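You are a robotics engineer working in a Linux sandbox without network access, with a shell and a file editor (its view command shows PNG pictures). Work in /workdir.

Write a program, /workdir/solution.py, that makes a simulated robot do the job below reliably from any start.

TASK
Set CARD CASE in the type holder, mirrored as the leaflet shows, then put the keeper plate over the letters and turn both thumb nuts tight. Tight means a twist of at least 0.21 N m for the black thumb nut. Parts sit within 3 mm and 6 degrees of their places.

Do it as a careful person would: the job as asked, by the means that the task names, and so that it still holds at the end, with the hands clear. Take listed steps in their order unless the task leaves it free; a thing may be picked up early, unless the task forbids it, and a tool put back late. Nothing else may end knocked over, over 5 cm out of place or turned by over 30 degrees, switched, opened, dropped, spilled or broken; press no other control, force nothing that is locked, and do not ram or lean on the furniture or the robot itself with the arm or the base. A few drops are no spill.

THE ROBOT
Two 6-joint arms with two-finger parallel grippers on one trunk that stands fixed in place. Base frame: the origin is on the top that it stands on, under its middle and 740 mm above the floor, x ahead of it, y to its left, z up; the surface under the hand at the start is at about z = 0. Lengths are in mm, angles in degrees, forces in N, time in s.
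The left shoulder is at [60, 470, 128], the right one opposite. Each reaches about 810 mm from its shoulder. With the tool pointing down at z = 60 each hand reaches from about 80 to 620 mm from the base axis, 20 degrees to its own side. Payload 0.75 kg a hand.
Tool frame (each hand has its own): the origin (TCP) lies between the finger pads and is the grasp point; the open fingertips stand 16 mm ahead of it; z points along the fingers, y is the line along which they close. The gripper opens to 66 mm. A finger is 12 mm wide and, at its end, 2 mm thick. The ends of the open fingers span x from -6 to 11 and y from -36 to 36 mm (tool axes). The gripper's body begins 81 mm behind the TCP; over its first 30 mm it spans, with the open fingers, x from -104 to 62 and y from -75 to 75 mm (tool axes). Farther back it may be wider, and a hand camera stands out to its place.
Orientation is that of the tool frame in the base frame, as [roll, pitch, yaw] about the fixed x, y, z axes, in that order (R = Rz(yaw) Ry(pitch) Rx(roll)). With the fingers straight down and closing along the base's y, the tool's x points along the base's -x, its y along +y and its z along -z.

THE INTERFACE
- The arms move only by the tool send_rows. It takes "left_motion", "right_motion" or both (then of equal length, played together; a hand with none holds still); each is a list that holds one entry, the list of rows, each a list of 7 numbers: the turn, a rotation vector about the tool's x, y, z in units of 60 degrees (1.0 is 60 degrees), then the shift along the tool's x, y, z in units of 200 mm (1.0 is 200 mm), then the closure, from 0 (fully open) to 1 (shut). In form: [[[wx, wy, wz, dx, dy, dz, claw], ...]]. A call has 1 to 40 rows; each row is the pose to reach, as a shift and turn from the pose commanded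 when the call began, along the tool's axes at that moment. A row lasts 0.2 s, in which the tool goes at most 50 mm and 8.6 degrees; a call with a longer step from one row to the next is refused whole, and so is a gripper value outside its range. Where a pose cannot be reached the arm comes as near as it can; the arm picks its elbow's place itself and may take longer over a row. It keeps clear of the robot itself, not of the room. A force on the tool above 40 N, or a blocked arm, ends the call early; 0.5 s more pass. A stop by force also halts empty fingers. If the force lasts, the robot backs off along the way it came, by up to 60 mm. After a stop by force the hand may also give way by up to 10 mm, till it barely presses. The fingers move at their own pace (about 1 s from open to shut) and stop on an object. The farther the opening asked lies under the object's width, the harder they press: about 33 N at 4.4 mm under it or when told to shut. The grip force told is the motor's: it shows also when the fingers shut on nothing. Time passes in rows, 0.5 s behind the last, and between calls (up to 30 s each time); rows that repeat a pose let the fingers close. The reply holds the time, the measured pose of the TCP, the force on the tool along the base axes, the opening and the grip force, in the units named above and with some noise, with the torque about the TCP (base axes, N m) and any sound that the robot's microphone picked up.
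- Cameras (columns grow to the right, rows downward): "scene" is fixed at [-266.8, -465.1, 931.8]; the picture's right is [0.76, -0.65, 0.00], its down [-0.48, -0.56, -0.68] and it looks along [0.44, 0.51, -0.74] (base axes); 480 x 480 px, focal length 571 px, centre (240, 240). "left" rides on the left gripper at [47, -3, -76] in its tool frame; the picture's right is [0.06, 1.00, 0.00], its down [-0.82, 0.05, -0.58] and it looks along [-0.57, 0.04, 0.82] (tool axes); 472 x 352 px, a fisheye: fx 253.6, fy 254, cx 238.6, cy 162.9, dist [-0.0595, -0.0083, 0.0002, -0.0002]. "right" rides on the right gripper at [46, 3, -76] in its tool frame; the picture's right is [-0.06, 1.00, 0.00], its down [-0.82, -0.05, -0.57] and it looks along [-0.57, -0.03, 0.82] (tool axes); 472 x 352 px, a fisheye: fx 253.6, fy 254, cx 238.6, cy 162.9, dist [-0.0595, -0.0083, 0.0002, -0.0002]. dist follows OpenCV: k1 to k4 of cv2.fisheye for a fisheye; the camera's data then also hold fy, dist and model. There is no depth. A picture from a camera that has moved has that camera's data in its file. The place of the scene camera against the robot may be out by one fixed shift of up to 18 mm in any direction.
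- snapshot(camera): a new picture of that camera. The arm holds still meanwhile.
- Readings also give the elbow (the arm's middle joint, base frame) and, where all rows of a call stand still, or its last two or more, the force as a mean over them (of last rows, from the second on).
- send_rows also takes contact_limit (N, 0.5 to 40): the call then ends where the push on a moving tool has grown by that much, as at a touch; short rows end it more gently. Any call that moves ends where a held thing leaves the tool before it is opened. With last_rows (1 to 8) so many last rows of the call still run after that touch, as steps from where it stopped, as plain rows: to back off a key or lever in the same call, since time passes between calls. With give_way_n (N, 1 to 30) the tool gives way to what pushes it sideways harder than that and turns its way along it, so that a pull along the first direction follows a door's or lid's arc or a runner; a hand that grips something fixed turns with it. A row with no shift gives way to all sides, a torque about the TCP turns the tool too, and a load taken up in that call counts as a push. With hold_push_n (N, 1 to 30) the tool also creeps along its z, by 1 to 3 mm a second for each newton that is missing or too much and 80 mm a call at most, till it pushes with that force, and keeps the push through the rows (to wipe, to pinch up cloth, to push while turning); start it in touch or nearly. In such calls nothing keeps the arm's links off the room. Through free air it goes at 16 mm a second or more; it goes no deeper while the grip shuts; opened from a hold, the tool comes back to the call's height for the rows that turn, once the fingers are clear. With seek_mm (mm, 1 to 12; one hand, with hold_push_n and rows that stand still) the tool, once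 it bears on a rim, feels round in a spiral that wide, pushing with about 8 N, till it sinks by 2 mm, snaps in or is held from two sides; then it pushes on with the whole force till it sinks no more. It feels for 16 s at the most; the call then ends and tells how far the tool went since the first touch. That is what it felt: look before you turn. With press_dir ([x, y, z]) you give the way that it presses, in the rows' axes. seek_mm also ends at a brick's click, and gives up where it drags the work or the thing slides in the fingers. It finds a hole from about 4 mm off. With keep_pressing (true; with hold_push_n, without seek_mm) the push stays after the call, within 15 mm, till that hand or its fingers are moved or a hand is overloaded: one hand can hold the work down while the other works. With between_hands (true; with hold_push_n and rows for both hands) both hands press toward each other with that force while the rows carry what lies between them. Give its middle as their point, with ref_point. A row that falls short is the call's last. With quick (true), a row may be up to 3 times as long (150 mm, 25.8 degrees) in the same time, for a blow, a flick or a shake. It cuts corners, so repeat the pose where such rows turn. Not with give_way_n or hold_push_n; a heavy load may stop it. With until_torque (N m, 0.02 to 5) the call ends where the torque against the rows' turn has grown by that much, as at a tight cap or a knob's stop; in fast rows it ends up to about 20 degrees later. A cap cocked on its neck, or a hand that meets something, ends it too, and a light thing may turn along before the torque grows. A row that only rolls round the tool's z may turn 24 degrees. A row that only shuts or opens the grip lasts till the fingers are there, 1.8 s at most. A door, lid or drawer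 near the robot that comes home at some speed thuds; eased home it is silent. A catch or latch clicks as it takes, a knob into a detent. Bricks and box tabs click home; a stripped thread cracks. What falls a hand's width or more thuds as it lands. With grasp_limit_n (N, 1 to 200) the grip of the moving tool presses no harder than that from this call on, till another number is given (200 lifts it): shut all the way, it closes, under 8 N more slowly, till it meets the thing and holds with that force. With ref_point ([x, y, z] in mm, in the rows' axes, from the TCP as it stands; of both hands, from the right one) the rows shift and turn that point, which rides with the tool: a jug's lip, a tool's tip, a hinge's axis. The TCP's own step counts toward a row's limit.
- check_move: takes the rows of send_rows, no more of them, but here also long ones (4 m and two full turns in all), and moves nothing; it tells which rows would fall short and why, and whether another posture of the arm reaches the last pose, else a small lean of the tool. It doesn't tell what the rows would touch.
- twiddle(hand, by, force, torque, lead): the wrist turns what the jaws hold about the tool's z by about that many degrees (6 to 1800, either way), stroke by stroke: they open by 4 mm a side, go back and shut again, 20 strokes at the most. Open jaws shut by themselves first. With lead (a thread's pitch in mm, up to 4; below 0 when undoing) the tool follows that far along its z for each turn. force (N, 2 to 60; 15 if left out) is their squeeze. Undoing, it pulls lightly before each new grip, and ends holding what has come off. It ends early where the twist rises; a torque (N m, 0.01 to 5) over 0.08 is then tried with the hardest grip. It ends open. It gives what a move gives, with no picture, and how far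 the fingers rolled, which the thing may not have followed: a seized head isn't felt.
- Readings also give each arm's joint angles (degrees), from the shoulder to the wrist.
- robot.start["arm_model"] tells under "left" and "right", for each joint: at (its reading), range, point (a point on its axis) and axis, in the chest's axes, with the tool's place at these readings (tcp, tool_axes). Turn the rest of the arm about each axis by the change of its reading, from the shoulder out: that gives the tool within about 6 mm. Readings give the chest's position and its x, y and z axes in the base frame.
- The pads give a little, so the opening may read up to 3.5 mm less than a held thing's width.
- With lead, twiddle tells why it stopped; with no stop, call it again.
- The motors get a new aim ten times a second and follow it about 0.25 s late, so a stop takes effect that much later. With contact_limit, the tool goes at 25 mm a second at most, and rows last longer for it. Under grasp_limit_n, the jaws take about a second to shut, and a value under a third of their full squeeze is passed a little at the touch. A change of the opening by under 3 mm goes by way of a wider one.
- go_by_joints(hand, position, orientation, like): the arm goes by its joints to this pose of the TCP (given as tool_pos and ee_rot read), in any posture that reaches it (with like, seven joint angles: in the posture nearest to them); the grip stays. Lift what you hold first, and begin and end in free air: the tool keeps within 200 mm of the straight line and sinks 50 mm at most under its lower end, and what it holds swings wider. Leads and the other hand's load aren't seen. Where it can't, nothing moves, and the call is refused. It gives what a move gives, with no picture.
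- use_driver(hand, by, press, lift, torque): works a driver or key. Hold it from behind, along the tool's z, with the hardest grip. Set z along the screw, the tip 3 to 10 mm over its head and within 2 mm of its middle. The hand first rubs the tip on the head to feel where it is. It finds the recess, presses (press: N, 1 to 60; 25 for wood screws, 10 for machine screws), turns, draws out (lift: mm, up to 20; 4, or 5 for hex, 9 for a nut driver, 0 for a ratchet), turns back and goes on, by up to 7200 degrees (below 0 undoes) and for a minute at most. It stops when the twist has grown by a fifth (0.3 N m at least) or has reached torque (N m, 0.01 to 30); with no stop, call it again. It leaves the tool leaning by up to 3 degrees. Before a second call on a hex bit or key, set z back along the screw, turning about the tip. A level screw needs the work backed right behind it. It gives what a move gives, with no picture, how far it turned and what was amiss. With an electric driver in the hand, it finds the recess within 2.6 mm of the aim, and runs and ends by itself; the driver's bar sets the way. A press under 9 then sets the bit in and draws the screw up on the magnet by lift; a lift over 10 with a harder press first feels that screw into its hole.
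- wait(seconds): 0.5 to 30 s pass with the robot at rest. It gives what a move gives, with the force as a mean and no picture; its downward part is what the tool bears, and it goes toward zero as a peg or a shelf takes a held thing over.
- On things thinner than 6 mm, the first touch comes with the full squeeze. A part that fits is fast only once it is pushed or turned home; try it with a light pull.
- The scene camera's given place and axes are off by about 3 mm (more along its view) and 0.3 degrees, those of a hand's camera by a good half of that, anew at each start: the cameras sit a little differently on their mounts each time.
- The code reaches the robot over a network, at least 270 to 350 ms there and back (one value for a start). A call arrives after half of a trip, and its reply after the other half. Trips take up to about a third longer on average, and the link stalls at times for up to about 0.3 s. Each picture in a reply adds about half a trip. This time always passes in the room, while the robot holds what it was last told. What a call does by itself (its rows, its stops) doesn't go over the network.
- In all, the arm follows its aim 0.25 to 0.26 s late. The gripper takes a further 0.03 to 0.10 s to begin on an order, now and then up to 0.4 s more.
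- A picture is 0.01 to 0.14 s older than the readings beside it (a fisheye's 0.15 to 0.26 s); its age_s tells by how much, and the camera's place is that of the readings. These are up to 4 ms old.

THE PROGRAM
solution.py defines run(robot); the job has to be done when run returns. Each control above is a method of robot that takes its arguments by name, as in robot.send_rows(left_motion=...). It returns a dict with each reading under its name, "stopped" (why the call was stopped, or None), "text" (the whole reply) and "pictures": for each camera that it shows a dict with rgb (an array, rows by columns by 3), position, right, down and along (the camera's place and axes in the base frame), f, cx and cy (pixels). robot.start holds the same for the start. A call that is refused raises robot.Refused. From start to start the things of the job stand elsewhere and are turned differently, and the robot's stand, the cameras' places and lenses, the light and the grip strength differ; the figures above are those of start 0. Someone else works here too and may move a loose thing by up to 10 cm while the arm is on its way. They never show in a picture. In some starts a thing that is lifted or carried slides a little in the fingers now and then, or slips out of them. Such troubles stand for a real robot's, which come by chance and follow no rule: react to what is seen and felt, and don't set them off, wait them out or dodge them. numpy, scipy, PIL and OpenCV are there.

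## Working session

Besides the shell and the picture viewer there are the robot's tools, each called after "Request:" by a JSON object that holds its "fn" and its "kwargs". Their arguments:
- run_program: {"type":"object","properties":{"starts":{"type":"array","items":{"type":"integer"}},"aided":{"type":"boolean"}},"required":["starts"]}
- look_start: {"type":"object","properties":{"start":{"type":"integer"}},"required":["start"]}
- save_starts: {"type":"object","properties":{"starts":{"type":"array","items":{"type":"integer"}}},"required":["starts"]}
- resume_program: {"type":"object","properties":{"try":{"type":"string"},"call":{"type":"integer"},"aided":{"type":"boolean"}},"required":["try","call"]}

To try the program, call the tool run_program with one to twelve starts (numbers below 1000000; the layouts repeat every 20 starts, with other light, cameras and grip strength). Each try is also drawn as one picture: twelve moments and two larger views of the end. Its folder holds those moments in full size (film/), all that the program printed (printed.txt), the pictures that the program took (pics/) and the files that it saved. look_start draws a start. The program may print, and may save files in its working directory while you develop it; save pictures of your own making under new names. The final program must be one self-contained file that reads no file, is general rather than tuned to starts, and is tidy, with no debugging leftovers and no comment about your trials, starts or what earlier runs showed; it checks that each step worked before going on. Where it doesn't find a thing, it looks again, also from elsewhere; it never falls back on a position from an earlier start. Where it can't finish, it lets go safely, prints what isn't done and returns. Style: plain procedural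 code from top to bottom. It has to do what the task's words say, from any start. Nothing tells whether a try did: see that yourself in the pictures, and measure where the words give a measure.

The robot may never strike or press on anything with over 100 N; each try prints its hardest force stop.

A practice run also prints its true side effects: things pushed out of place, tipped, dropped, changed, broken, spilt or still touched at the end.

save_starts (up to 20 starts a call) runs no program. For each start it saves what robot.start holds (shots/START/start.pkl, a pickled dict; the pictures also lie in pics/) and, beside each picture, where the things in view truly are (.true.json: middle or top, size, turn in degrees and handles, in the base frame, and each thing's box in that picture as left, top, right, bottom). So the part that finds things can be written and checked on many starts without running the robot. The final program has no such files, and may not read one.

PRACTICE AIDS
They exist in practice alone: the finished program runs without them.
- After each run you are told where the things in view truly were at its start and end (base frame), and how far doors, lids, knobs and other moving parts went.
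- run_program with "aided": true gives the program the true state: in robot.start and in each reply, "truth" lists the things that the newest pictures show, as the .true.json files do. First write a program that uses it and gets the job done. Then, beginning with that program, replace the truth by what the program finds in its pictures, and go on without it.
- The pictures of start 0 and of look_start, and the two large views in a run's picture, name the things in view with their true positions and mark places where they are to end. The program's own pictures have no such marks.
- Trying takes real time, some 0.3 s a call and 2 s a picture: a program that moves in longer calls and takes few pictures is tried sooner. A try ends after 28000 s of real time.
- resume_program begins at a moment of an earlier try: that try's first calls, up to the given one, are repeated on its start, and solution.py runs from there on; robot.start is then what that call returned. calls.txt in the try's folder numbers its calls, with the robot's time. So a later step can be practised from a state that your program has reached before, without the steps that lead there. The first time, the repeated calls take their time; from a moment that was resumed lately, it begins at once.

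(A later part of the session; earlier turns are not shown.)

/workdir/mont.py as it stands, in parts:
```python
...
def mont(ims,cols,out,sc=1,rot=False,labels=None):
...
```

Request:
{"fn": "run_program", "kwargs": {"starts": [2204,31305,4406,55507,608,70709,810,90911,1012,111113,1214,131315]}}

```text
start 2204: the program ran to its end; ended at 1765 s after 865 calls; force stops 0; side effects: none; picture: runs/023_start2204/film.png
truly, at the start (base frame, mm): brass letter c block middle [141.0, 163.0, 13.0], turned -102.0 degrees; brass letter a block middle [207.0, 190.0, 13.0], turned 99.0 degrees; brass letter r block middle [385.0, 176.0, 13.0], turned 151.0 degrees; brass letter d block middle [175.0, -183.0, 13.0], turned -177.0 degrees; brass letter c block middle [413.0, -112.0, 13.0], turned -87.0 degrees; brass letter a block middle [378.0, -35.0, 13.0], turned 172.0 degrees; brass letter s block middle [430.0, 300.0, 13.0], turned 160.0 degrees; brass letter e block middle [347.0, 156.0, 13.0], turned -24.0 degrees; blue keeper plate middle [482.0, -308.0, 18.0], turned 29.0 degrees; black thumb nut middle [264.0, -49.0, 8.0], turned -88.0 degrees; black thumb nut middle [446.0, 5.0, 8.0], turned 104.0 degrees; brass letter p block middle [315.0, -225.0, 13.0], turned -85.0 degrees; brass letter n block middle [410.0, 235.0, 13.0], turned -94.0 degrees; plate rest middle [482.0, -308.0, 7.0], turned -62.0 degrees; leaflet middle [609.0, 21.0, 133.0], turned -86.0 degrees
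truly, at the end (base frame, mm): brass letter c block middle [315.0, -21.0, 19.0], turned -90.0 degrees; brass letter a block middle [315.0, -5.0, 19.0], turned -90.0 degrees; brass letter r block middle [345.0, 9.0, 19.0], turned -90.0 degrees; brass letter d block middle [345.0, 25.0, 19.0], turned -90.0 degrees; brass letter c block middle [345.0, -24.0, 19.0], turned -90.0 degrees; brass letter a block middle [345.0, -7.0, 19.0], turned -90.0 degrees; brass letter s block middle [315.0, 10.0, 19.0], turned -90.0 degrees; brass letter e block middle [315.0, 24.0, 19.0], turned -90.0 degrees; blue keeper plate middle [331.0, 0.0, 22.0], turned 90.0 degrees; black thumb nut middle [330.0, 60.0, 34.0], turned -11.0 degrees; black thumb nut middle [330.0, -60.0, 34.0], turned 147.0 degrees; brass letter p block middle [315.0, -225.0, 13.0], turned -85.0 degrees; plate rest middle [482.0, -308.0, 7.0], turned -62.0 degrees; brass letter n block middle [410.0, 235.0, 13.0], turned -94.0 degrees

start 31305: the program ran to its end; ended at 1466 s after 760 calls; force stops 0; side effects: none; picture: runs/023_start31305/film.png
truly, at the start (base frame, mm): brass letter c block middle [347.0, 329.0, 13.0], turned 17.0 degrees; brass letter a block middle [297.0, -144.0, 13.0], turned -104.0 degrees; brass letter r block middle [265.0, 191.0, 13.0], turned 54.0 degrees; brass letter d block middle [248.0, -96.0, 13.0], turned 41.0 degrees; brass letter c block middle [375.0, -217.0, 13.0], turned -94.0 degrees; brass letter a block middle [250.0, -351.0, 13.0], turned 45.0 degrees; brass letter s block middle [396.0, 273.0, 13.0], turned 121.0 degrees; brass letter e block middle [373.0, 134.0, 13.0], turned 41.0 degrees; blue keeper plate middle [360.0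, -341.0, 18.0], turned -32.0 degrees; black thumb nut middle [209.0, 122.0, 8.0], turned 138.0 degrees; black thumb nut middle [153.0, -54.0, 8.0], turned -13.0 degrees; brass letter n block middle [410.0, 235.0, 13.0], turned -94.0 degrees; brass letter p block middle [315.0, -225.0, 13.0], turned -85.0 degrees; plate rest middle [360.0, -341.0, 7.0], turned -123.0 degrees; leaflet middle [642.0, 74.0, 133.0], turned -83.0 degrees
truly, at the end (base frame, mm): brass letter c block middle [315.0, -22.0, 19.0], turned -90.0 degrees; brass letter a block middle [315.0, -5.0, 19.0], turned -90.0 degrees; brass letter r block middle [345.0, 9.0, 19.0], turned -90.0 degrees; brass letter d block middle [345.0, 25.0, 19.0], turned -90.0 degrees; brass letter c block middle [345.0, -24.0, 19.0], turned -90.0 degrees; brass letter a block middle [345.0, -7.0, 19.0], turned -90.0 degrees; brass letter s block middle [315.0, 10.0, 19.0], turned -90.0 degrees; brass letter e block middle [315.0, 24.0, 19.0], turned -90.0 degrees; blue keeper plate middle [331.0, 1.0, 22.0], turned 90.0 degrees; black thumb nut middle [330.0, 60.0, 34.0], turned -150.0 degrees; black thumb nut middle [330.0, -60.0, 34.0], turned 33.0 degrees; plate rest middle [360.0, -341.0, 7.0], turned -123.0 degrees; brass letter p block middle [315.0, -225.0, 13.0], turned -85.0 degrees; brass letter n block middle [410.0, 235.0, 13.0], turned -94.0 degrees

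start 4406: the program ran to its end; ended at 1417 s after 739 calls; force stops 0; side effects: none; picture: runs/023_start4406/film.png
truly, at the start (base frame, mm): brass letter c block middle [249.0, 294.0, 13.0], turned -120.0 degrees; brass letter a block middle [311.0, 153.0, 13.0], turned -27.0 degrees; brass letter r block middle [305.0, 105.0, 13.0], turned 146.0 degrees; brass letter d block middle [314.0, 59.0, 13.0], turned 157.0 degrees; brass letter c block middle [351.0, -39.0, 13.0], turned -152.0 degrees; brass letter a block middle [250.0, -100.0, 13.0], turned -149.0 degrees; brass letter s block middle [401.0, 78.0, 13.0], turned -46.0 degrees; brass letter e block middle [274.0, 55.0, 13.0], turned -158.0 degrees; blue keeper plate middle [152.0, -257.0, 18.0], turned 10.0 degrees; black thumb nut middle [43.0, 245.0, 8.0], turned -139.0 degrees; black thumb nut middle [153.0, 305.0, 8.0], turned -67.0 degrees; brass letter p block middle [215.0, -125.0, 13.0], turned -85.0 degrees; brass letter n block middle [310.0, 335.0, 13.0], turned -94.0 degrees; leaflet middle [544.0, 122.0, 133.0], turned -95.0 degrees; plate rest middle [152.0, -257.0, 7.0], turned -81.0 degrees
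truly, at the end (base frame, mm): brass letter c block middle [245.0, 75.0, 19.0], turned -90.0 degrees; brass letter a block middle [245.0, 91.0, 19.0], turned -90.0 degrees; brass letter r block middle [245.0, 107.0, 19.0], turned -90.0 degrees; brass letter d block middle [245.0, 124.0, 19.0], turned -90.0 degrees; brass letter c block middle [215.0, 77.0, 19.0], turned -90.0 degrees; brass letter a block middle [215.0, 94.0, 19.0], turned -90.0 degrees; brass letter s block middle [215.0, 109.0, 19.0], turned -90.0 degrees; brass letter e block middle [215.0, 123.0, 19.0], turned -90.0 degrees; blue keeper plate middle [231.0, 101.0, 22.0], turned -90.0 degrees; black thumb nut middle [230.0, 40.0, 34.0], turned -44.0 degrees; black thumb nut middle [230.0, 160.0, 34.0], turned 1.0 degrees; plate rest middle [152.0, -257.0, 7.0], turned -81.0 degrees

start 55507: the program ran to its end; ended at 1222 s after 605 calls; force stops 0; side effects: none; picture: runs/023_start55507/film.png
truly, at the start (base frame, mm): brass letter c block middle [183.0, 190.0, 13.0], turned 101.0 degrees; brass letter a block middle [279.0, 231.0, 13.0], turned 153.0 degrees; brass letter r block middle [162.0, 259.0, 13.0], turned 59.0 degrees; brass letter d block middle [117.0, 51.0, 13.0], turned 170.0 degrees; brass letter c block middle [275.0, -131.0, 13.0], turned -154.0 degrees; brass letter a block middle [170.0, -174.0, 13.0], turned 76.0 degrees; brass letter s block middle [75.0, 93.0, 13.0], turned 28.0 degrees; brass letter e block middle [233.0, 296.0, 13.0], turned -171.0 degrees; blue keeper plate middle [135.0, -296.0, 18.0], turned 33.0 degrees; black thumb nut middle [181.0, -101.0, 8.0], turned 112.0 degrees; black thumb nut middle [339.0, 83.0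, 8.0], turned 145.0 degrees; brass letter n block middle [310.0, 285.0, 13.0], turned -94.0 degrees; brass letter p block middle [215.0, -175.0, 13.0], turned -85.0 degrees; leaflet middle [504.0, 62.0, 133.0], turned -95.0 degrees; plate rest middle [135.0, -296.0, 7.0], turned -58.0 degrees
truly, at the end (base frame, mm): brass letter c block middle [245.0, 25.0, 19.0], turned -90.0 degrees; brass letter a block middle [245.0, 41.0, 19.0], turned -90.0 degrees; brass letter r block middle [245.0, 58.0, 19.0], turned -90.0 degrees; brass letter d block middle [245.0, 73.0, 19.0], turned -90.0 degrees; brass letter c block middle [215.0, 27.0, 19.0], turned -90.0 degrees; brass letter a block middle [215.0, 44.0, 19.0], turned -90.0 degrees; brass letter s block middle [215.0, 59.0, 19.0], turned -90.0 degrees; brass letter e block middle [215.0, 73.0, 19.0], turned -90.0 degrees; blue keeper plate middle [230.0, 51.0, 22.0], turned -90.0 degrees; black thumb nut middle [230.0, -10.0, 34.0], turned 174.0 degrees; black thumb nut middle [230.0, 110.0, 34.0], turned -159.0 degrees; brass letter n block middle [310.0, 285.0, 13.0], turned -94.0 degrees; plate rest middle [135.0, -296.0, 7.0], turned -58.0 degrees

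start 608: the program ran to its end; ended at 1163 s after 583 calls; force stops 0; side effects: none; picture: runs/023_start608/film.png
truly, at the start (base frame, mm): brass letter c block middle [294.0, 237.0, 13.0], turned 70.0 degrees; brass letter a block middle [282.0, 341.0, 13.0], turned 38.0 degrees; brass letter r block middle [173.0, 62.0, 13.0], turned 40.0 degrees; brass letter d block middle [277.0, 189.0, 13.0], turned 70.0 degrees; brass letter c block middle [152.0, 14.0, 13.0], turned 65.0 degrees; brass letter a block middle [93.0, 71.0, 13.0], turned -91.0 degrees; brass letter s block middle [413.0, 203.0, 13.0], turned -29.0 degrees; brass letter e block middle [429.0, 139.0, 13.0], turned -114.0 degrees; blue keeper plate middle [241.0, -289.0, 18.0], turned 32.0 degrees; black thumb nut middle [378.0, -154.0, 8.0], turned -65.0 degrees; black thumb nut middle [358.0, -33.0, 8.0], turned -107.0 degrees; brass letter n block middle [360.0, 285.0, 13.0], turned -94.0 degrees; brass letter p block middle [265.0, -175.0, 13.0], turned -85.0 degrees; leaflet middle [582.0, 124.0, 133.0], turned -84.0 degrees; plate rest middle [241.0, -289.0, 7.0], turned -59.0 degrees
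truly, at the end (base frame, mm): brass letter c block middle [295.0, 25.0, 19.0], turned -90.0 degrees; brass letter a block middle [295.0, 41.0, 19.0], turned -90.0 degrees; brass letter r block middle [295.0, 57.0, 19.0], turned -90.0 degrees; brass letter d block middle [295.0, 74.0, 19.0], turned -89.0 degrees; brass letter c block middle [265.0, 27.0, 19.0], turned -90.0 degrees; brass letter a block middle [265.0, 44.0, 19.0], turned -90.0 degrees; brass letter s block middle [265.0, 59.0, 19.0], turned -90.0 degrees; brass letter e block middle [265.0, 74.0, 19.0], turned -91.0 degrees; blue keeper plate middle [280.0, 50.0, 22.0], turned 90.0 degrees; black thumb nut middle [280.0, -10.0, 34.0], turned 21.0 degrees; black thumb nut middle [280.0, 110.0, 34.0], turned 160.0 degrees; plate rest middle [241.0, -289.0, 7.0], turned -59.0 degrees; brass letter n block middle [360.0, 285.0, 13.0], turned -94.0 degrees

start 70709: the program ran to its end; ended at 1206 s after 607 calls; force stops 0; side effects: none; picture: runs/023_start70709/film.png
truly, at the start (base frame, mm): brass letter c block middle [265.0, 231.0, 13.0], turned 93.0 degrees; brass letter a block middle [113.0, 33.0, 13.0], turned -41.0 degrees; brass letter r block middle [189.0, 286.0, 13.0], turned -83.0 degrees; brass letter d block middle [403.0, -346.0, 13.0], turned 25.0 degrees; brass letter c block middle [322.0, -46.0, 13.0], turned 91.0 degrees; brass letter a block middle [340.0, 144.0, 13.0], turned 0.0 degrees; brass letter s block middle [197.0, 188.0, 13.0], turned -61.0 degrees; brass letter e block middle [154.0, 38.0, 13.0], turned -85.0 degrees; blue keeper plate middle [265.0, -250.0, 18.0], turned 8.0 degrees; black thumb nut middle [255.0, 344.0, 8.0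], turned 171.0 degrees; black thumb nut middle [121.0, -97.0, 8.0], turned -95.0 degrees; brass letter n block middle [310.0, 285.0, 13.0], turned -94.0 degrees; brass letter p block middle [215.0, -175.0, 13.0], turned -85.0 degrees; leaflet middle [533.0, 116.0, 133.0], turned -85.0 degrees; plate rest middle [265.0, -250.0, 7.0], turned -83.0 degrees
truly, at the end (base frame, mm): brass letter c block middle [245.0, 25.0, 19.0], turned -90.0 degrees; brass letter a block middle [215.0, 44.0, 19.0], turned -90.0 degrees; brass letter r block middle [245.0, 57.0, 19.0], turned -90.0 degrees; brass letter d block middle [245.0, 73.0, 19.0], turned -91.0 degrees; brass letter c block middle [215.0, 27.0, 19.0], turned -90.0 degrees; brass letter a block middle [245.0, 41.0, 19.0], turned -90.0 degrees; brass letter s block middle [215.0, 59.0, 19.0], turned -90.0 degrees; brass letter e block middle [215.0, 73.0, 19.0], turned -90.0 degrees; blue keeper plate middle [230.0, 51.0, 22.0], turned -90.0 degrees; black thumb nut middle [230.0, 110.0, 34.0], turned -151.0 degrees; black thumb nut middle [230.0, -10.0, 34.0], turned -43.0 degrees; brass letter n block middle [310.0, 285.0, 13.0], turned -94.0 degrees; plate rest middle [265.0, -250.0, 7.0], turned -83.0 degrees

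start 810: the program ran to its end; ended at 1531 s after 773 calls; force stops 0; side effects: none; picture: runs/023_start810/film.png
truly, at the start (base frame, mm): brass letter c block middle [125.0, 258.0, 13.0], turned 30.0 degrees; brass letter a block middle [270.0, 11.0, 13.0], turned 155.0 degrees; brass letter r block middle [247.0, 249.0, 13.0], turned -1.0 degrees; brass letter d block middle [430.0, 70.0, 13.0], turned 118.0 degrees; brass letter c block middle [134.0, -67.0, 13.0], turned 70.0 degrees; brass letter a block middle [458.0, -46.0, 13.0], turned -160.0 degrees; brass letter s block middle [249.0, -65.0, 13.0], turned 35.0 degrees; brass letter e block middle [126.0, 303.0, 13.0], turned -34.0 degrees; blue keeper plate middle [332.0, -226.0, 18.0], turned -11.0 degrees; black thumb nut middle [428.0, 228.0, 8.0], turned -31.0 degrees; black thumb nut middle [481.0, 122.0, 8.0], turned -15.0 degrees; brass letter p block middle [315.0, -125.0, 13.0], turned -85.0 degrees; plate rest middle [332.0, -226.0, 7.0], turned -102.0 degrees; brass letter n block middle [410.0, 335.0, 13.0], turned -94.0 degrees; leaflet middle [642.0, 118.0, 133.0], turned -84.0 degrees
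truly, at the end (base frame, mm): brass letter c block middle [345.0, 75.0, 19.0], turned -90.0 degrees; brass letter a block middle [345.0, 91.0, 19.0], turned -90.0 degrees; brass letter r block middle [345.0, 108.0, 19.0], turned -90.0 degrees; brass letter d block middle [345.0, 123.0, 19.0], turned -90.0 degrees; brass letter c block middle [315.0, 77.0, 19.0], turned -90.0 degrees; brass letter a block middle [315.0, 94.0, 19.0], turned -90.0 degrees; brass letter s block middle [315.0, 109.0, 19.0], turned -90.0 degrees; brass letter e block middle [315.0, 123.0, 19.0], turned -90.0 degrees; blue keeper plate middle [331.0, 101.0, 22.0], turned 90.0 degrees; black thumb nut middle [330.0, 160.0, 34.0], turned 32.0 degrees; black thumb nut middle [330.0, 40.0, 34.0], turned 33.0 degrees; brass letter n block middle [410.0, 335.0, 13.0], turned -94.0 degrees; plate rest middle [332.0, -227.0, 7.0], turned -102.0 degrees

start 90911: the program ran to its end; ended at 1470 s after 768 calls; force stops 0; side effects: none; picture: runs/023_start90911/film.png
truly, at the start (base frame, mm): brass letter c block middle [190.0, 10.0, 13.0], turned -155.0 degrees; brass letter a block middle [175.0, 199.0, 13.0], turned 67.0 degrees; brass letter r block middle [82.0, 134.0, 13.0], turned 155.0 degrees; brass letter d block middle [41.0, 110.0, 13.0], turned 42.0 degrees; brass letter c block middle [82.0, -151.0, 13.0], turned 111.0 degrees; brass letter a block middle [191.0, -143.0, 13.0], turned -150.0 degrees; brass letter s block middle [147.0, -121.0, 13.0], turned 173.0 degrees; brass letter e block middle [74.0, 52.0, 13.0], turned -47.0 degrees; blue keeper plate middle [134.0, -352.0, 18.0], turned -9.0 degrees; black thumb nut middle [184.0, 328.0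, 8.0], turned -152.0 degrees; black thumb nut middle [164.0, -240.0, 8.0], turned 38.0 degrees; leaflet middle [408.0, -134.0, 133.0], turned -80.0 degrees; brass letter n block middle [210.0, 235.0, 13.0], turned -94.0 degrees; brass letter p block middle [115.0, -225.0, 13.0], turned -85.0 degrees; plate rest middle [134.0, -352.0, 7.0], turned -100.0 degrees
truly, at the end (base frame, mm): brass letter c block middle [115.0, -22.0, 19.0], turned -90.0 degrees; brass letter a block middle [115.0, -5.0, 19.0], turned -90.0 degrees; brass letter r block middle [145.0, 9.0, 19.0], turned -90.0 degrees; brass letter d block middle [145.0, 25.0, 19.0], turned -90.0 degrees; brass letter c block middle [145.0, -24.0, 19.0], turned -90.0 degrees; brass letter a block middle [145.0, -7.0, 19.0], turned -90.0 degrees; brass letter s block middle [115.0, 11.0, 19.0], turned -90.0 degrees; brass letter e block middle [115.0, 24.0, 19.0], turned -90.0 degrees; blue keeper plate middle [130.0, 0.0, 22.0], turned 90.0 degrees; black thumb nut middle [130.0, 60.0, 34.0], turned -58.0 degrees; black thumb nut middle [130.0, -60.0, 34.0], turned 79.0 degrees; plate rest middle [134.0, -352.0, 7.0], turned -100.0 degrees; brass letter n block middle [210.0, 235.0, 13.0], turned -94.0 degrees; brass letter p block middle [115.0, -225.0, 13.0], turned -85.0 degrees

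start 1012: the program ran to its end; ended at 1880 s after 942 calls; force stops 0; side effects: none; picture: runs/023_start1012/film.png
truly, at the start (base frame, mm): brass letter c block middle [131.0, -32.0, 13.0], turned 32.0 degrees; brass letter a block middle [389.0, 54.0, 13.0], turned -65.0 degrees; brass letter r block middle [203.0, 79.0, 13.0], turned -171.0 degrees; brass letter d block middle [340.0, 29.0, 13.0], turned 56.0 degrees; brass letter c block middle [289.0, -213.0, 13.0], turned -13.0 degrees; brass letter a block middle [349.0, -191.0, 13.0], turned -173.0 degrees; brass letter s block middle [241.0, 173.0, 13.0], turned 55.0 degrees; brass letter e block middle [102.0, 230.0, 13.0], turned -156.0 degrees; blue keeper plate middle [248.0, -418.0, 18.0], turned -5.0 degrees; black thumb nut middle [181.0, -130.0, 8.0], turned 26.0 degrees; black thumb nut middle [70.0, 38.0, 8.0], turned -99.0 degrees; brass letter p block middle [265.0, -275.0, 13.0], turned -85.0 degrees; brass letter n block middle [360.0, 185.0, 13.0], turned -94.0 degrees; plate rest middle [248.0, -418.0, 7.0], turned -96.0 degrees; leaflet middle [573.0, -145.0, 133.0], turned -86.0 degrees
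truly, at the end (base frame, mm): brass letter c block middle [265.0, -72.0, 19.0], turned -91.0 degrees; brass letter a block middle [265.0, -55.0, 19.0], turned -90.0 degrees; brass letter r block middle [295.0, -41.0, 19.0], turned -90.0 degrees; brass letter d block middle [295.0, -25.0, 19.0], turned -90.0 degrees; brass letter c block middle [295.0, -74.0, 19.0], turned -90.0 degrees; brass letter a block middle [295.0, -57.0, 19.0], turned -90.0 degrees; brass letter s block middle [265.0, -40.0, 19.0], turned -90.0 degrees; brass letter e block middle [265.0, -26.0, 19.0], turned -90.0 degrees; blue keeper plate middle [280.0, -50.0, 22.0], turned 90.0 degrees; black thumb nut middle [280.0, -110.0, 34.0], turned 81.0 degrees; black thumb nut middle [280.0, 10.0, 34.0], turned -168.0 degrees; plate rest middle [248.0, -418.0, 7.0], turned -96.0 degrees; brass letter p block middle [265.0, -275.0, 13.0], turned -85.0 degrees

start 111113: the program ran to its end; ended at 1272 s after 648 calls; force stops 0; side effects: none; picture: runs/023_start111113/film.png
truly, at the start (base frame, mm): brass letter c block middle [224.0, 425.0, 13.0], turned 50.0 degrees; brass letter a block middle [348.0, -65.0, 13.0], turned -15.0 degrees; brass letter r block middle [90.0, 106.0, 13.0], turned -28.0 degrees; brass letter d block middle [350.0, -153.0, 13.0], turned 164.0 degrees; brass letter c block middle [133.0, -138.0, 13.0], turned -102.0 degrees; brass letter a block middle [161.0, 12.0, 13.0], turned 125.0 degrees; brass letter s block middle [421.0, 170.0, 13.0], turned 110.0 degrees; brass letter e block middle [258.0, 281.0, 13.0], turned 41.0 degrees; blue keeper plate middle [339.0, -313.0, 18.0], turned 2.0 degrees; black thumb nut middle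 [418.0, -94.0, 8.0], turned -162.0 degrees; black thumb nut middle [333.0, -17.0, 8.0], turned -17.0 degrees; brass letter p block middle [265.0, -175.0, 13.0], turned -85.0 degrees; leaflet middle [589.0, -21.0, 133.0], turned -86.0 degrees; brass letter n block middle [360.0, 285.0, 13.0], turned -94.0 degrees; plate rest middle [339.0, -313.0, 7.0], turned -89.0 degrees
truly, at the end (base frame, mm): brass letter c block middle [295.0, 25.0, 19.0], turned -90.0 degrees; brass letter a block middle [265.0, 44.0, 19.0], turned -90.0 degrees; brass letter r block middle [295.0, 58.0, 19.0], turned -90.0 degrees; brass letter d block middle [295.0, 74.0, 19.0], turned -90.0 degrees; brass letter c block middle [265.0, 27.0, 19.0], turned -90.0 degrees; brass letter a block middle [295.0, 41.0, 19.0], turned -90.0 degrees; brass letter s block middle [265.0, 59.0, 19.0], turned -90.0 degrees; brass letter e block middle [265.0, 73.0, 19.0], turned -90.0 degrees; blue keeper plate middle [280.0, 51.0, 22.0], turned -90.0 degrees; black thumb nut middle [280.0, -10.0, 34.0], turned -72.0 degrees; black thumb nut middle [280.0, 110.0, 34.0], turned 12.0 degrees; plate rest middle [339.0, -313.0, 7.0], turned -89.0 degrees; brass letter n block middle [360.0, 285.0, 13.0], turned -94.0 degrees

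start 1214: the program ran to its end; ended at 2711 s after 1320 calls; force stops 0; side effects: none; picture: runs/023_start1214/film.png
truly, at the start (base frame, mm): brass letter c block middle [169.0, 384.0, 13.0], turned 144.0 degrees; brass letter a block middle [38.0, 156.0, 13.0], turned 134.0 degrees; brass letter r block middle [282.0, 414.0, 13.0], turned -35.0 degrees; brass letter d block middle [345.0, 18.0, 13.0], turned 122.0 degrees; brass letter c block middle [322.0, -149.0, 13.0], turned -106.0 degrees; brass letter a block middle [149.0, 173.0, 13.0], turned 171.0 degrees; brass letter s block middle [154.0, -37.0, 13.0], turned -94.0 degrees; brass letter e block middle [81.0, 202.0, 13.0], turned -165.0 degrees; blue keeper plate middle [222.0, -257.0, 18.0], turned 12.0 degrees; black thumb nut middle [213.0, 431.0, 8.0], turned 38.0 degrees; black thumb nut middle [420.0, -193.0, 8.0], turned 179.0 degrees; brass letter p block middle [215.0, -125.0, 13.0], turned -85.0 degrees; leaflet middle [540.0, 78.0, 133.0], turned -93.0 degrees; plate rest middle [222.0, -257.0, 7.0], turned -79.0 degrees; brass letter n block middle [310.0, 335.0, 13.0], turned -94.0 degrees
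truly, at the end (base frame, mm): brass letter c block middle [245.0, 75.0, 19.0], turned -90.0 degrees; brass letter a block middle [215.0, 94.0, 19.0], turned -90.0 degrees; brass letter r block middle [245.0, 108.0, 19.0], turned -90.0 degrees; brass letter d block middle [245.0, 123.0, 19.0], turned -90.0 degrees; brass letter c block middle [215.0, 77.0, 19.0], turned -90.0 degrees; brass letter a block middle [245.0, 91.0, 19.0], turned -90.0 degrees; brass letter s block middle [215.0, 109.0, 19.0], turned -90.0 degrees; brass letter e block middle [215.0, 123.0, 19.0], turned -90.0 degrees; blue keeper plate middle [189.0, 97.0, 21.0], turned -88.0 degrees; black thumb nut middle [213.0, 431.0, 8.0], turned 38.0 degrees; black thumb nut middle [420.0, -193.0, 8.0], turned 179.0 degrees; brass letter n block middle [310.0, 335.0, 13.0], turned -94.0 degrees; plate rest middle [222.0, -257.0, 7.0], turned -79.0 degrees
Not done: letter C, letter A, letter S, letter E, plate, nut, nut. Reason: no letter C is to be seen.

start 131315: the program ran to its end; ended at 1497 s after 770 calls; force stops 0; side effects: none; picture: runs/023_start131315/film.png
truly, at the start (base frame, mm): brass letter c block middle [202.0, 280.0, 13.0], turned 131.0 degrees; brass letter a block middle [50.0, 124.0, 13.0], turned -96.0 degrees; brass letter r block middle [152.0, -179.0, 13.0], turned -92.0 degrees; brass letter d block middle [81.0, -177.0, 13.0], turned 137.0 degrees; brass letter c block middle [232.0, 12.0, 13.0], turned -117.0 degrees; brass letter a block middle [18.0, -77.0, 13.0], turned -21.0 degrees; brass letter s block middle [84.0, 189.0, 13.0], turned -70.0 degrees; brass letter e block middle [280.0, 23.0, 13.0], turned 20.0 degrees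; blue keeper plate middle [208.0, -280.0, 18.0], turned 2.0 degrees; black thumb nut middle [161.0, 153.0, 8.0], turned -103.0 degrees; black thumb nut middle [262.0, -152.0, 8.0], turned -16.0 degrees; leaflet middle [426.0, -49.0, 133.0], turned -89.0 degrees; brass letter n block middle [210.0, 235.0, 13.0], turned -94.0 degrees; plate rest middle [208.0, -280.0, 7.0], turned -89.0 degrees; brass letter p block middle [115.0, -225.0, 13.0], turned -85.0 degrees
truly, at the end (base frame, mm): brass letter c block middle [145.0, -25.0, 19.0], turned -90.0 degrees; brass letter a block middle [145.0, -9.0, 19.0], turned -90.0 degrees; brass letter r block middle [145.0, 7.0, 19.0], turned -90.0 degrees; brass letter d block middle [145.0, 24.0, 19.0], turned -90.0 degrees; brass letter c block middle [115.0, -23.0, 19.0], turned -90.0 degrees; brass letter a block middle [115.0, -6.0, 19.0], turned -90.0 degrees; brass letter s block middle [115.0, 9.0, 19.0], turned -90.0 degrees; brass letter e block middle [115.0, 23.0, 19.0], turned -90.0 degrees; blue keeper plate middle [130.0, 1.0, 22.0], turned -90.0 degrees; black thumb nut middle [130.0, 60.0, 34.0], turned 21.0 degrees; black thumb nut middle [130.0, -60.0, 34.0], turned 17.0 degrees; plate rest middle [208.0, -280.0, 7.0], turned -89.0 degrees; brass letter n block middle [210.0, 235.0, 13.0], turned -94.0 degrees; brass letter p block middle [115.0, -225.0, 13.0], turned -85.0 degrees
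```

View /workdir/runs/023_start1214/film.png

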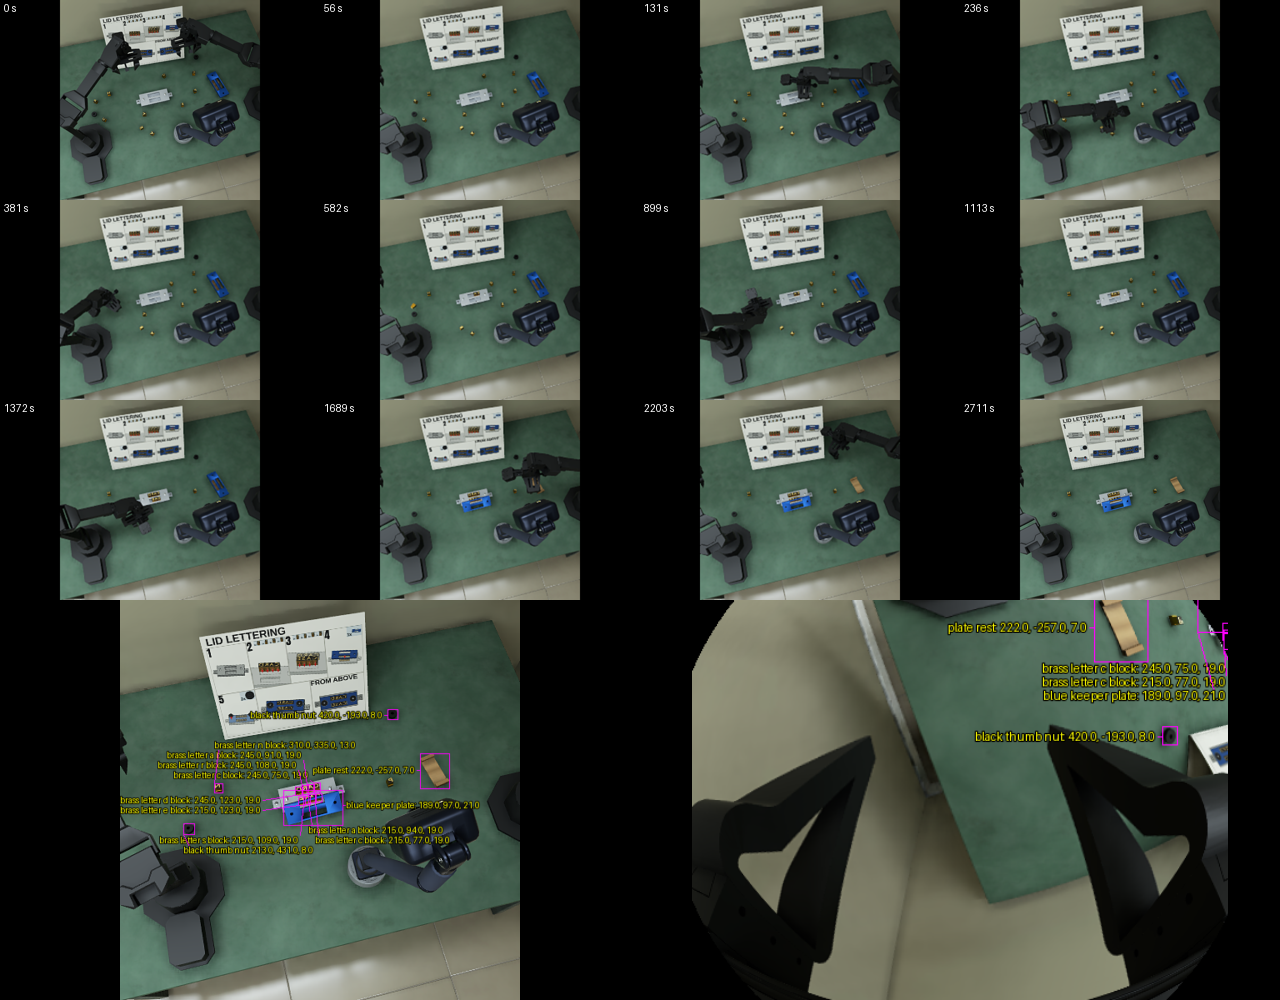

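```bash
cd /workdir && ls runs/023_start1214; ls runs/023_start1214/pics | wc -l; head -3 runs/023_start1214/calls.txt; grep -ciE "stop|left the" runs/023_*/calls.txt; cat src/res.py src/full.py; cat dev.py
```

```text
calls.txt
film
film.png
pics
printed.txt
solution.py
756
1 5.8 s send_rows
2 9.7 s send_rows
3 10.0 s snapshot
runs/023_start1012/calls.txt:0
runs/023_start111113/calls.txt:0
runs/023_start1214/calls.txt:0
runs/023_start131315/calls.txt:0
runs/023_start2204/calls.txt:0
runs/023_start31305/calls.txt:0
runs/023_start4406/calls.txt:0
runs/023_start55507/calls.txt:0
runs/023_start608/calls.txt:0
runs/023_start70709/calls.txt:0
runs/023_start810/calls.txt:0
runs/023_start90911/calls.txt:0
def make_arm2(robot, name, side):
    robot.start = dict(robot.start); robot.start['pictures'] = robot.snapshot(camera=name)['pictures']
    return make_arm(robot, name, side)
_run = run
def run(robot):
    try:
        _run(Spy(robot))
    except Exception:
        say(traceback.format_exc()); print(TXT[-1][-150:])
    dump()
from core import *
import core,pickle,glob,sys,json
from mont import mont
np.set_printoptions(suppress=True,linewidth=200,precision=2)
def load(d,final=True):
    o=pickle.load(open(f'/workdir/runs/{d}/log.pkl','rb'));arms={a['name']:a for a in o['arms']}
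    for n,v in enumerate(o['log']):
        v['rgb']=cv2.imdecode(v['rgb'],1);v['n']=n
        if final:v['arm']=arms[v['arm']['name']]
    o["world"]["arms"]=o["arms"];return o
def bgr(v,g=1): return (255*(v['rgb'][...,::-1]/255.)**g).astype(np.uint8)
def paint(v):
    classify(v);im=np.zeros(v['rgb'].shape,np.uint8);im[v['clear']]=60
    for k,c in dict(table=(0,110,0),grey=(220,220,220),brass=(0,200,255),blue=(255,0,0),black=(255,0,255)).items(): im[v[k]]=c
    return im
def overlay(v,seen,E,sc=3,marks=None,pad=12,g=1):
    uv=project(v,apply(seen,E[:,:3]));im=cv2.resize(bgr(v,g),None,fx=sc,fy=sc,interpolation=cv2.INTER_CUBIC)
    for k,u in enumerate(uv): cv2.circle(im,tuple(np.round((u+.5)*sc-.5).astype(int).tolist()),1,(0,0,255) if marks is None or marks[k] else (255,0,0),-1)
    a=np.maximum((uv.min(0)-pad)*sc,0).astype(int);b=((uv.max(0)+pad)*sc).astype(int)
    return im[a[1]:b[1],a[0]:b[0]]
def finger_pts(w):
    P=np.vstack([np.linspace(a,b,n) for a,b,n in (((-1.29,-0.07,16.3),(-19.39,4.96,-34),20),((-1.29,-0.07,16.3),(8.59,-0.07,16.3),5),((8.59,1.84,16.3),(16.54,19.59,-24),20))])+(0,w/2,0)
    return np.vstack([P,P*(1,-1,1)])
def dots(v,sets,sc=3,box=(150,20,330,200),g=.7):
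    im=cv2.resize(bgr(v,g),None,fx=sc,fy=sc,interpolation=cv2.INTER_CUBIC)
    for X,c in zip(sets,((0,0,255),(255,0,0),(0,255,0),(255,0,255))):
        for u in project(v,X): cv2.circle(im,tuple(np.round((u+.5)*sc-.5).astype(int).tolist()),1,c,-1)
    return im[box[1]*sc:box[3]*sc,box[0]*sc:box[2]*sc]
core.say=lambda *a:print(*[np.round(x,2) if isinstance(x,float) else x for x in a])
```

```bash
cd /workdir && ls runs/023_start1214/pics | sed -n '1,8p'; awk '$4=="snapshot"{n++; if($2>1440&&$2<1800) printf "%s:%s:%s ", n,$1,$2}' runs/023_start1214/calls.txt; echo; cat mont.py; cat runs/023_start1214/pics/005_*.json | head -c 900
```

```text
000_left.json
000_left.png
000_right.json
000_right.png
000_scene.json
000_scene.png
004_left.json
004_left.png
156:728:1474.7 157:730:1477.8 158:732:1480.6 159:734:1483.8 160:736:1486.9 161:739:1493.6 162:741:1497.1 163:743:1500.2 164:745:1503.4 165:747:1506.7 166:751:1515.0 167:754:1517.6 168:757:1523.2 169:760:1534.2 170:764:1553.8 171:768:1562.9 172:772:1572.9 173:774:1576.3 174:776:1579.2 175:778:1582.3 176:780:1588.6 177:783:1596.2 178:785:1600.1 179:787:1603.6 180:789:1607.1 181:791:1610.9 182:795:1620.1 183:798:1625.9 184:801:1632.8 185:805:1649.0 186:809:1658.1 187:813:1667.9 188:815:1670.8 189:817:1674.0 190:819:1677.0 191:821:1680.2 192:824:1686.6 193:826:1689.6 194:828:1693.1 195:830:1695.8 196:832:1698.7 197:836:1706.4 198:839:1708.8 199:842:1714.3 200:846:1730.9 201:850:1740.0 202:854:1749.2 203:856:1752.3 204:858:1755.1 205:860:1758.1 206:862:1761.2 207:865:1767.8 208:867:1771.0 209:869:1773.8 210:871:1776.8 211:873:1779.9 212:877:1788.3 213:880:1790.8 214:883:1796.2 
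import sys,glob,cv2,numpy as np
def mont(ims,cols,out,sc=1,rot=False,labels=None):
    o=[]
    H=max(i.shape[0] for i in ims);W=max(i.shape[1] for i in ims)
    for k,im in enumerate(ims):
        if im.ndim==2: im=cv2.cvtColor(im,cv2.COLOR_GRAY2BGR)
        if rot: im=im[::-1,::-1]
        c=np.zeros((H,W,3),np.uint8);c[:im.shape[0],:im.shape[1]]=im
        c=cv2.resize(c,None,fx=sc,fy=sc,interpolation=cv2.INTER_CUBIC if sc>=1 else cv2.INTER_AREA)
        if labels: cv2.putText(c,str(labels[k]),(3,13),0,0.45,(0,255,255),1)
        o.append(c)
    while len(o)%cols:o.append(o[0]*0)
    cv2.imwrite(out,np.vstack([np.hstack(o[i:i+cols]) for i in range(0,len(o),cols)]))
if __name__=='__main__':
    d,out,cols,sc,rot=sys.argv[1:6]
    fs=[f for n in sys.argv[6:] for f in sorted(glob.glob(f'{d}/pics/{int(n):03d}_*.png'))]
    mont([cv2.imread(f) for f in fs],int(cols),out,float(sc),int(rot),[f.split('/')[-1] for f in fs])cat: 'runs/023_start1214/pics/005_*.json': No such file or directory
```

```bash
cd /workdir && python3 mont.py runs/023_start1214 cmp.png 4 0.7 0 712 713 714 715 716 717 718 719 720 721 722 723 724 725 726 727 751 754 757 760 764 768; sed -n '712,728p' runs/023_start1214/calls.txt | tr '\n' ';'; cat runs/023_start1214/pics/751_*.json | tr -d ' \n' | head -c 700
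```

```text
712 1436.9 s send_rows;713 1439.5 s send_rows;714 1439.9 s snapshot;715 1441.0 s check_move;716 1443.5 s send_rows;717 1444.8 s send_rows;718 1446.7 s send_rows;719 1448.1 s send_rows;720 1451.0 s send_rows;721 1453.7 s send_rows;722 1454.2 s check_move;723 1460.4 s send_rows;724 1462.1 s send_rows;725 1463.8 s send_rows;726 1470.7 s send_rows;727 1474.2 s send_rows;728 1474.7 s snapshot;cat: 'runs/023_start1214/pics/751_*.json': No such file or directory
```

View /workdir/cmp.png

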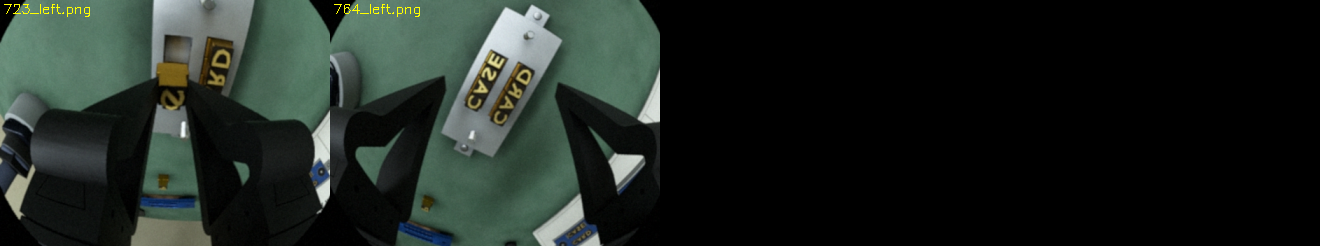

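```bash
cd /workdir && cat > nth.py <<'E'
import sys,glob,cv2
from mont import mont
d=sys.argv[1]; fs=sorted([f for f in glob.glob(f'runs/{d}/pics/*.png') if not f.split('/')[-1].startswith('000_')],key=lambda f:int(f.split('/')[-1].split('_')[0]))
ns=[int(a) for a in sys.argv[4:]]
mont([cv2.imread(fs[n-1]) for n in ns],int(sys.argv[2]),'cmp.png',float(sys.argv[3]),0,[f'{n} '+fs[n-1].split('/')[-1] for n in ns])
E
python3 nth.py 023_start1214 4 0.7 155 166 167 168 169 170 171 184; awk '$4=="snapshot"{n++; printf "%s:%d ", n,$2}' runs/023_start1214/calls.txt | cut -c1-1200
```

```text
1:10 2:13 3:16 4:19 5:22 6:30 7:33 8:36 9:40 10:43 11:61 12:65 13:70 14:75 15:82 16:87 17:92 18:114 19:119 20:125 21:130 22:136 23:149 24:165 25:168 26:172 27:175 28:188 29:194 30:200 31:206 32:216 33:229 34:233 35:236 36:241 37:245 38:248 39:252 40:262 41:265 42:268 43:271 44:274 45:280 46:283 47:286 48:289 49:292 50:300 51:303 52:309 53:330 54:335 55:346 56:349 57:354 58:375 59:395 60:413 61:439 62:445 63:462 64:486 65:491 66:517 67:521 68:524 69:527 70:530 71:536 72:540 73:543 74:546 75:549 76:557 77:560 78:566 79:587 80:596 81:602 82:608 83:614 84:626 85:639 86:662 87:665 88:668 89:671 90:674 91:681 92:684 93:687 94:690 95:693 96:702 97:704 98:710 99:731 100:740 101:746 102:752 103:758 104:770 105:782 106:797 107:839 108:845 109:851 110:857 111:868 112:887 113:919 114:922 115:937 116:958 117:970 118:996 119:1020 120:1051 121:1054 122:1057 123:1060 124:1063 125:1069 126:1072 127:1076 128:1078 129:1082 130:1089 131:1092 132:1097 133:1118 134:1122 135:1133 136:1139 137:1158 138:1179 139:1191 140:1207 141:1231 142:1246 143:1268 144:1276 145:1297 146:1320 147:1323 148:1345 149:1367 150:1372 151:1392 152:1413 153:1417 154:1422 155:1439 156:1474 157:1477 158:1480 159:1483 160:1486 161
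```

View /workdir/cmp.png

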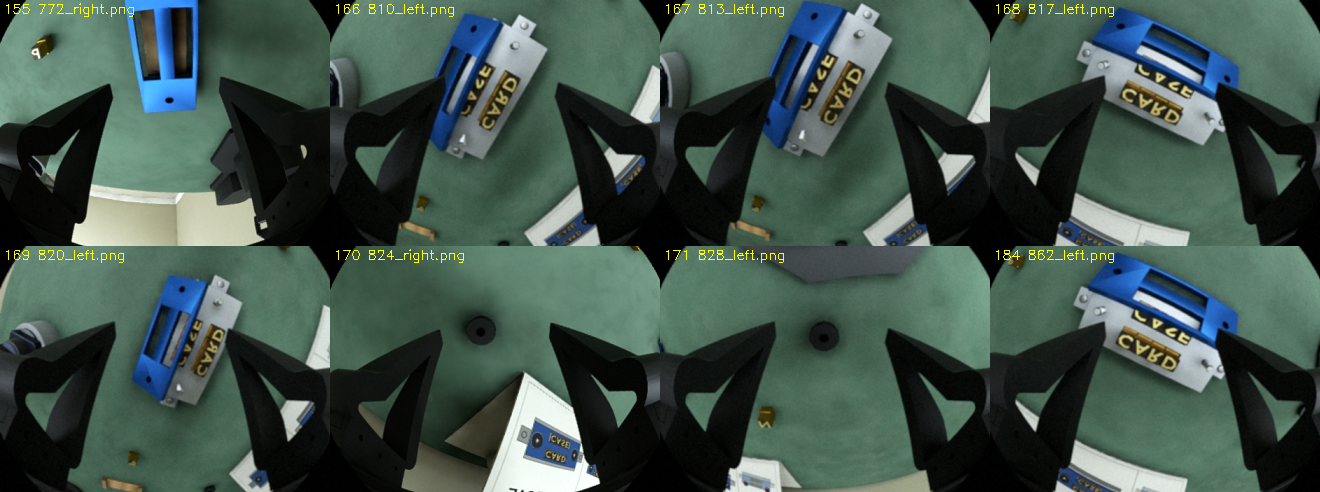

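```bash
cd /workdir && cat src/t6.py; echo ----; cat src/t4.py; echo ----; for d in runs/02[01]_*; do echo "$(basename $d) $(grep -E 'pick (left|right) plate' $d/say.txt | cut -c1-38 | tr '\n' ' ')"; done; grep -v check_move runs/021_start112/say.txt | grep -A40 "^\[480 " | grep -v seated | cut -c1-200 | head -16
```

```text
_do_job = do_job
def do_job(world):
    _do_job(world)
    for seat in world['seats'][-2:]:
        arm = by_nearness(world, seat["pose"])[0]
        travel(world, arm, above(seat["pose"], 80) @ downward(inward(arm, seat["pose"])), opening=2 * NUT_RADIUS + 10)
        settle(arm, above(over_nut(arm, seat), 20))
        glide(arm, over_nut(arm, seat), pace=4)
        def yaw():
            look(arm)
            t = min((t for t in W['truth'] if 'nut' in t['name']), key=lambda t: norm(np.array(t['centre'][:2]) - seat['pose'][:2, 3]))
            return t['yaw']
        def series(step, n, see=True):
            out = []
            for k in range(n):
                roll(arm, arm['aim'][5] + step)
                out.append((round(float(twist(arm)), 2), round(float(arm['aim'][5] - arm['read'][5]), 1), round(float(arm['read'][5]), 1), yaw() if see else 0))
            return out
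        say('MEASURE free', series(2, 4, False))
        y0 = yaw()
        take_hold(arm, seat, 0.0 if seat['pose'][0, 3] > 160 else -20.0, 200)
        say('MEASURE', y0, yaw(), series(1.5 if seat is world['seats'][-2] else -1.5, 12))
        release_nut(arm, seat, 0.0)
        glide(arm, above(tool(arm), HOVER))
----
def run(robot):
    robot = Spy(robot); W['world'] = {}
    arm = make_arm2(robot, "left", 1)
    arm['opening'] = 18; arm['aim'] = arm['read'].copy()
    def show():
        r = arm['reply']; tr = robot.snapshot(camera='left')['truth']
        say(arm['aim'][5], arm['read'][5], r['left_torque'][2], r['left_grasp_force'], r['left_tool_pos'], [(t['yaw'], t['centre'][2]) for t in tr if 'nut' in t['name'] and t['centre'][2] > 20], [(k, v) for k, v in r.items() if 'sound' in k or 'hear' in k], r['text'].split('\n')[-1][:80])
    for k in range(22):
        roll(arm, arm['aim'][5] + 4); show()
    for k in range(8):
        roll(arm, arm['aim'][5] - 4); show()
    open('say.txt', 'w').write('\n'.join(TXT) + '\n')
----
020_start100 [445 p91 847s] pick right plate width  
020_start101 [374 p73 710s] pick right plate width  
020_start102 [478 p91 908s] pick right plate width  
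020_start103 [521 p108 987s] pick right plate width 
020_start104 [456 p76 854s] pick right plate width  
020_start105 [598 p111 1133s] pick right plate widt 
020_start106 [422 p85 805s] pick right plate width  
020_start107 [384 p70 742s] pick right plate width  [526 p90 1037s] pick right plate width 
020_start108 [374 p68 656s] pick right plate width  
020_start109 [368 p68 682s] pick right plate width  
020_start110 [365 p66 670s] pick right plate width  
020_start111 [457 p72 810s] pick right plate width  [478 p74 858s] pick right plate width  
021_start112 [477 p90 912s] pick right plate width  [543 p108 1048s] pick right plate widt 
021_start113 [469 p89 903s] pick right plate width  
021_start114 [459 p85 882s] pick right plate width  
021_start115 [627 p140 1234s] pick right plate widt 
021_start116 [353 p66 668s] pick right plate width  
021_start117 [448 p89 867s] pick right plate width  
021_start118 [397 p70 764s] pick right plate width  
021_start119 [366 p68 703s] pick right plate width  
021_start120 [367 p68 691s] pick right plate width  
021_start121 [640 p132 1289s] pick right plate widt 
021_start122 [440 p76 831s] pick right plate width  
021_start123 [586 p115 1124s] pick right plate widt 
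[480 p90 919s] send_rows STOP stopped in row 17 (right hand): the held thing left the tool; the commanded pose is now the measured one []
[480 p90 919s] SETBACK the right arm was stopped on its way 
[508 p101 970s] plate laid 0.34 [-56.81  -6.69 -13.4    1.16 -16.58   4.92]
[517 p104 986s] locate plate 0.96 [  3.97   0.23  -4.15   0.33 -19.72  -0.73]
[521 p105 1007s] read nut 0.86 0.83 0.98 [72.54 32.25]
[521 p105 1007s] [('P', 268, -277, 0, 0), ('N', 362, 184, 0, 0), ('nut', 185, -132, 0, 0), ('plate', 233, -105, 10, 20), ('nut', 73, 32, 0, 0)]
[531 p108 1030s] locate plate 0.78 [ 0.68 -0.37  0.06 -0.45 -0.68  0.21]
[543 p108 1048s] pick right plate width 55.4 56.0 tilt 22.65 [ 0.    6.38 17.93]
[549 p110 1057s] in hand plate 0.75 [ 0.11 -0.24 -0.49] 0.37 [ 3.67 -0.24 19.59] 55.4
[551 p110 1062s] work in [0 0] [ 0.47 -0.33 22.15]
```

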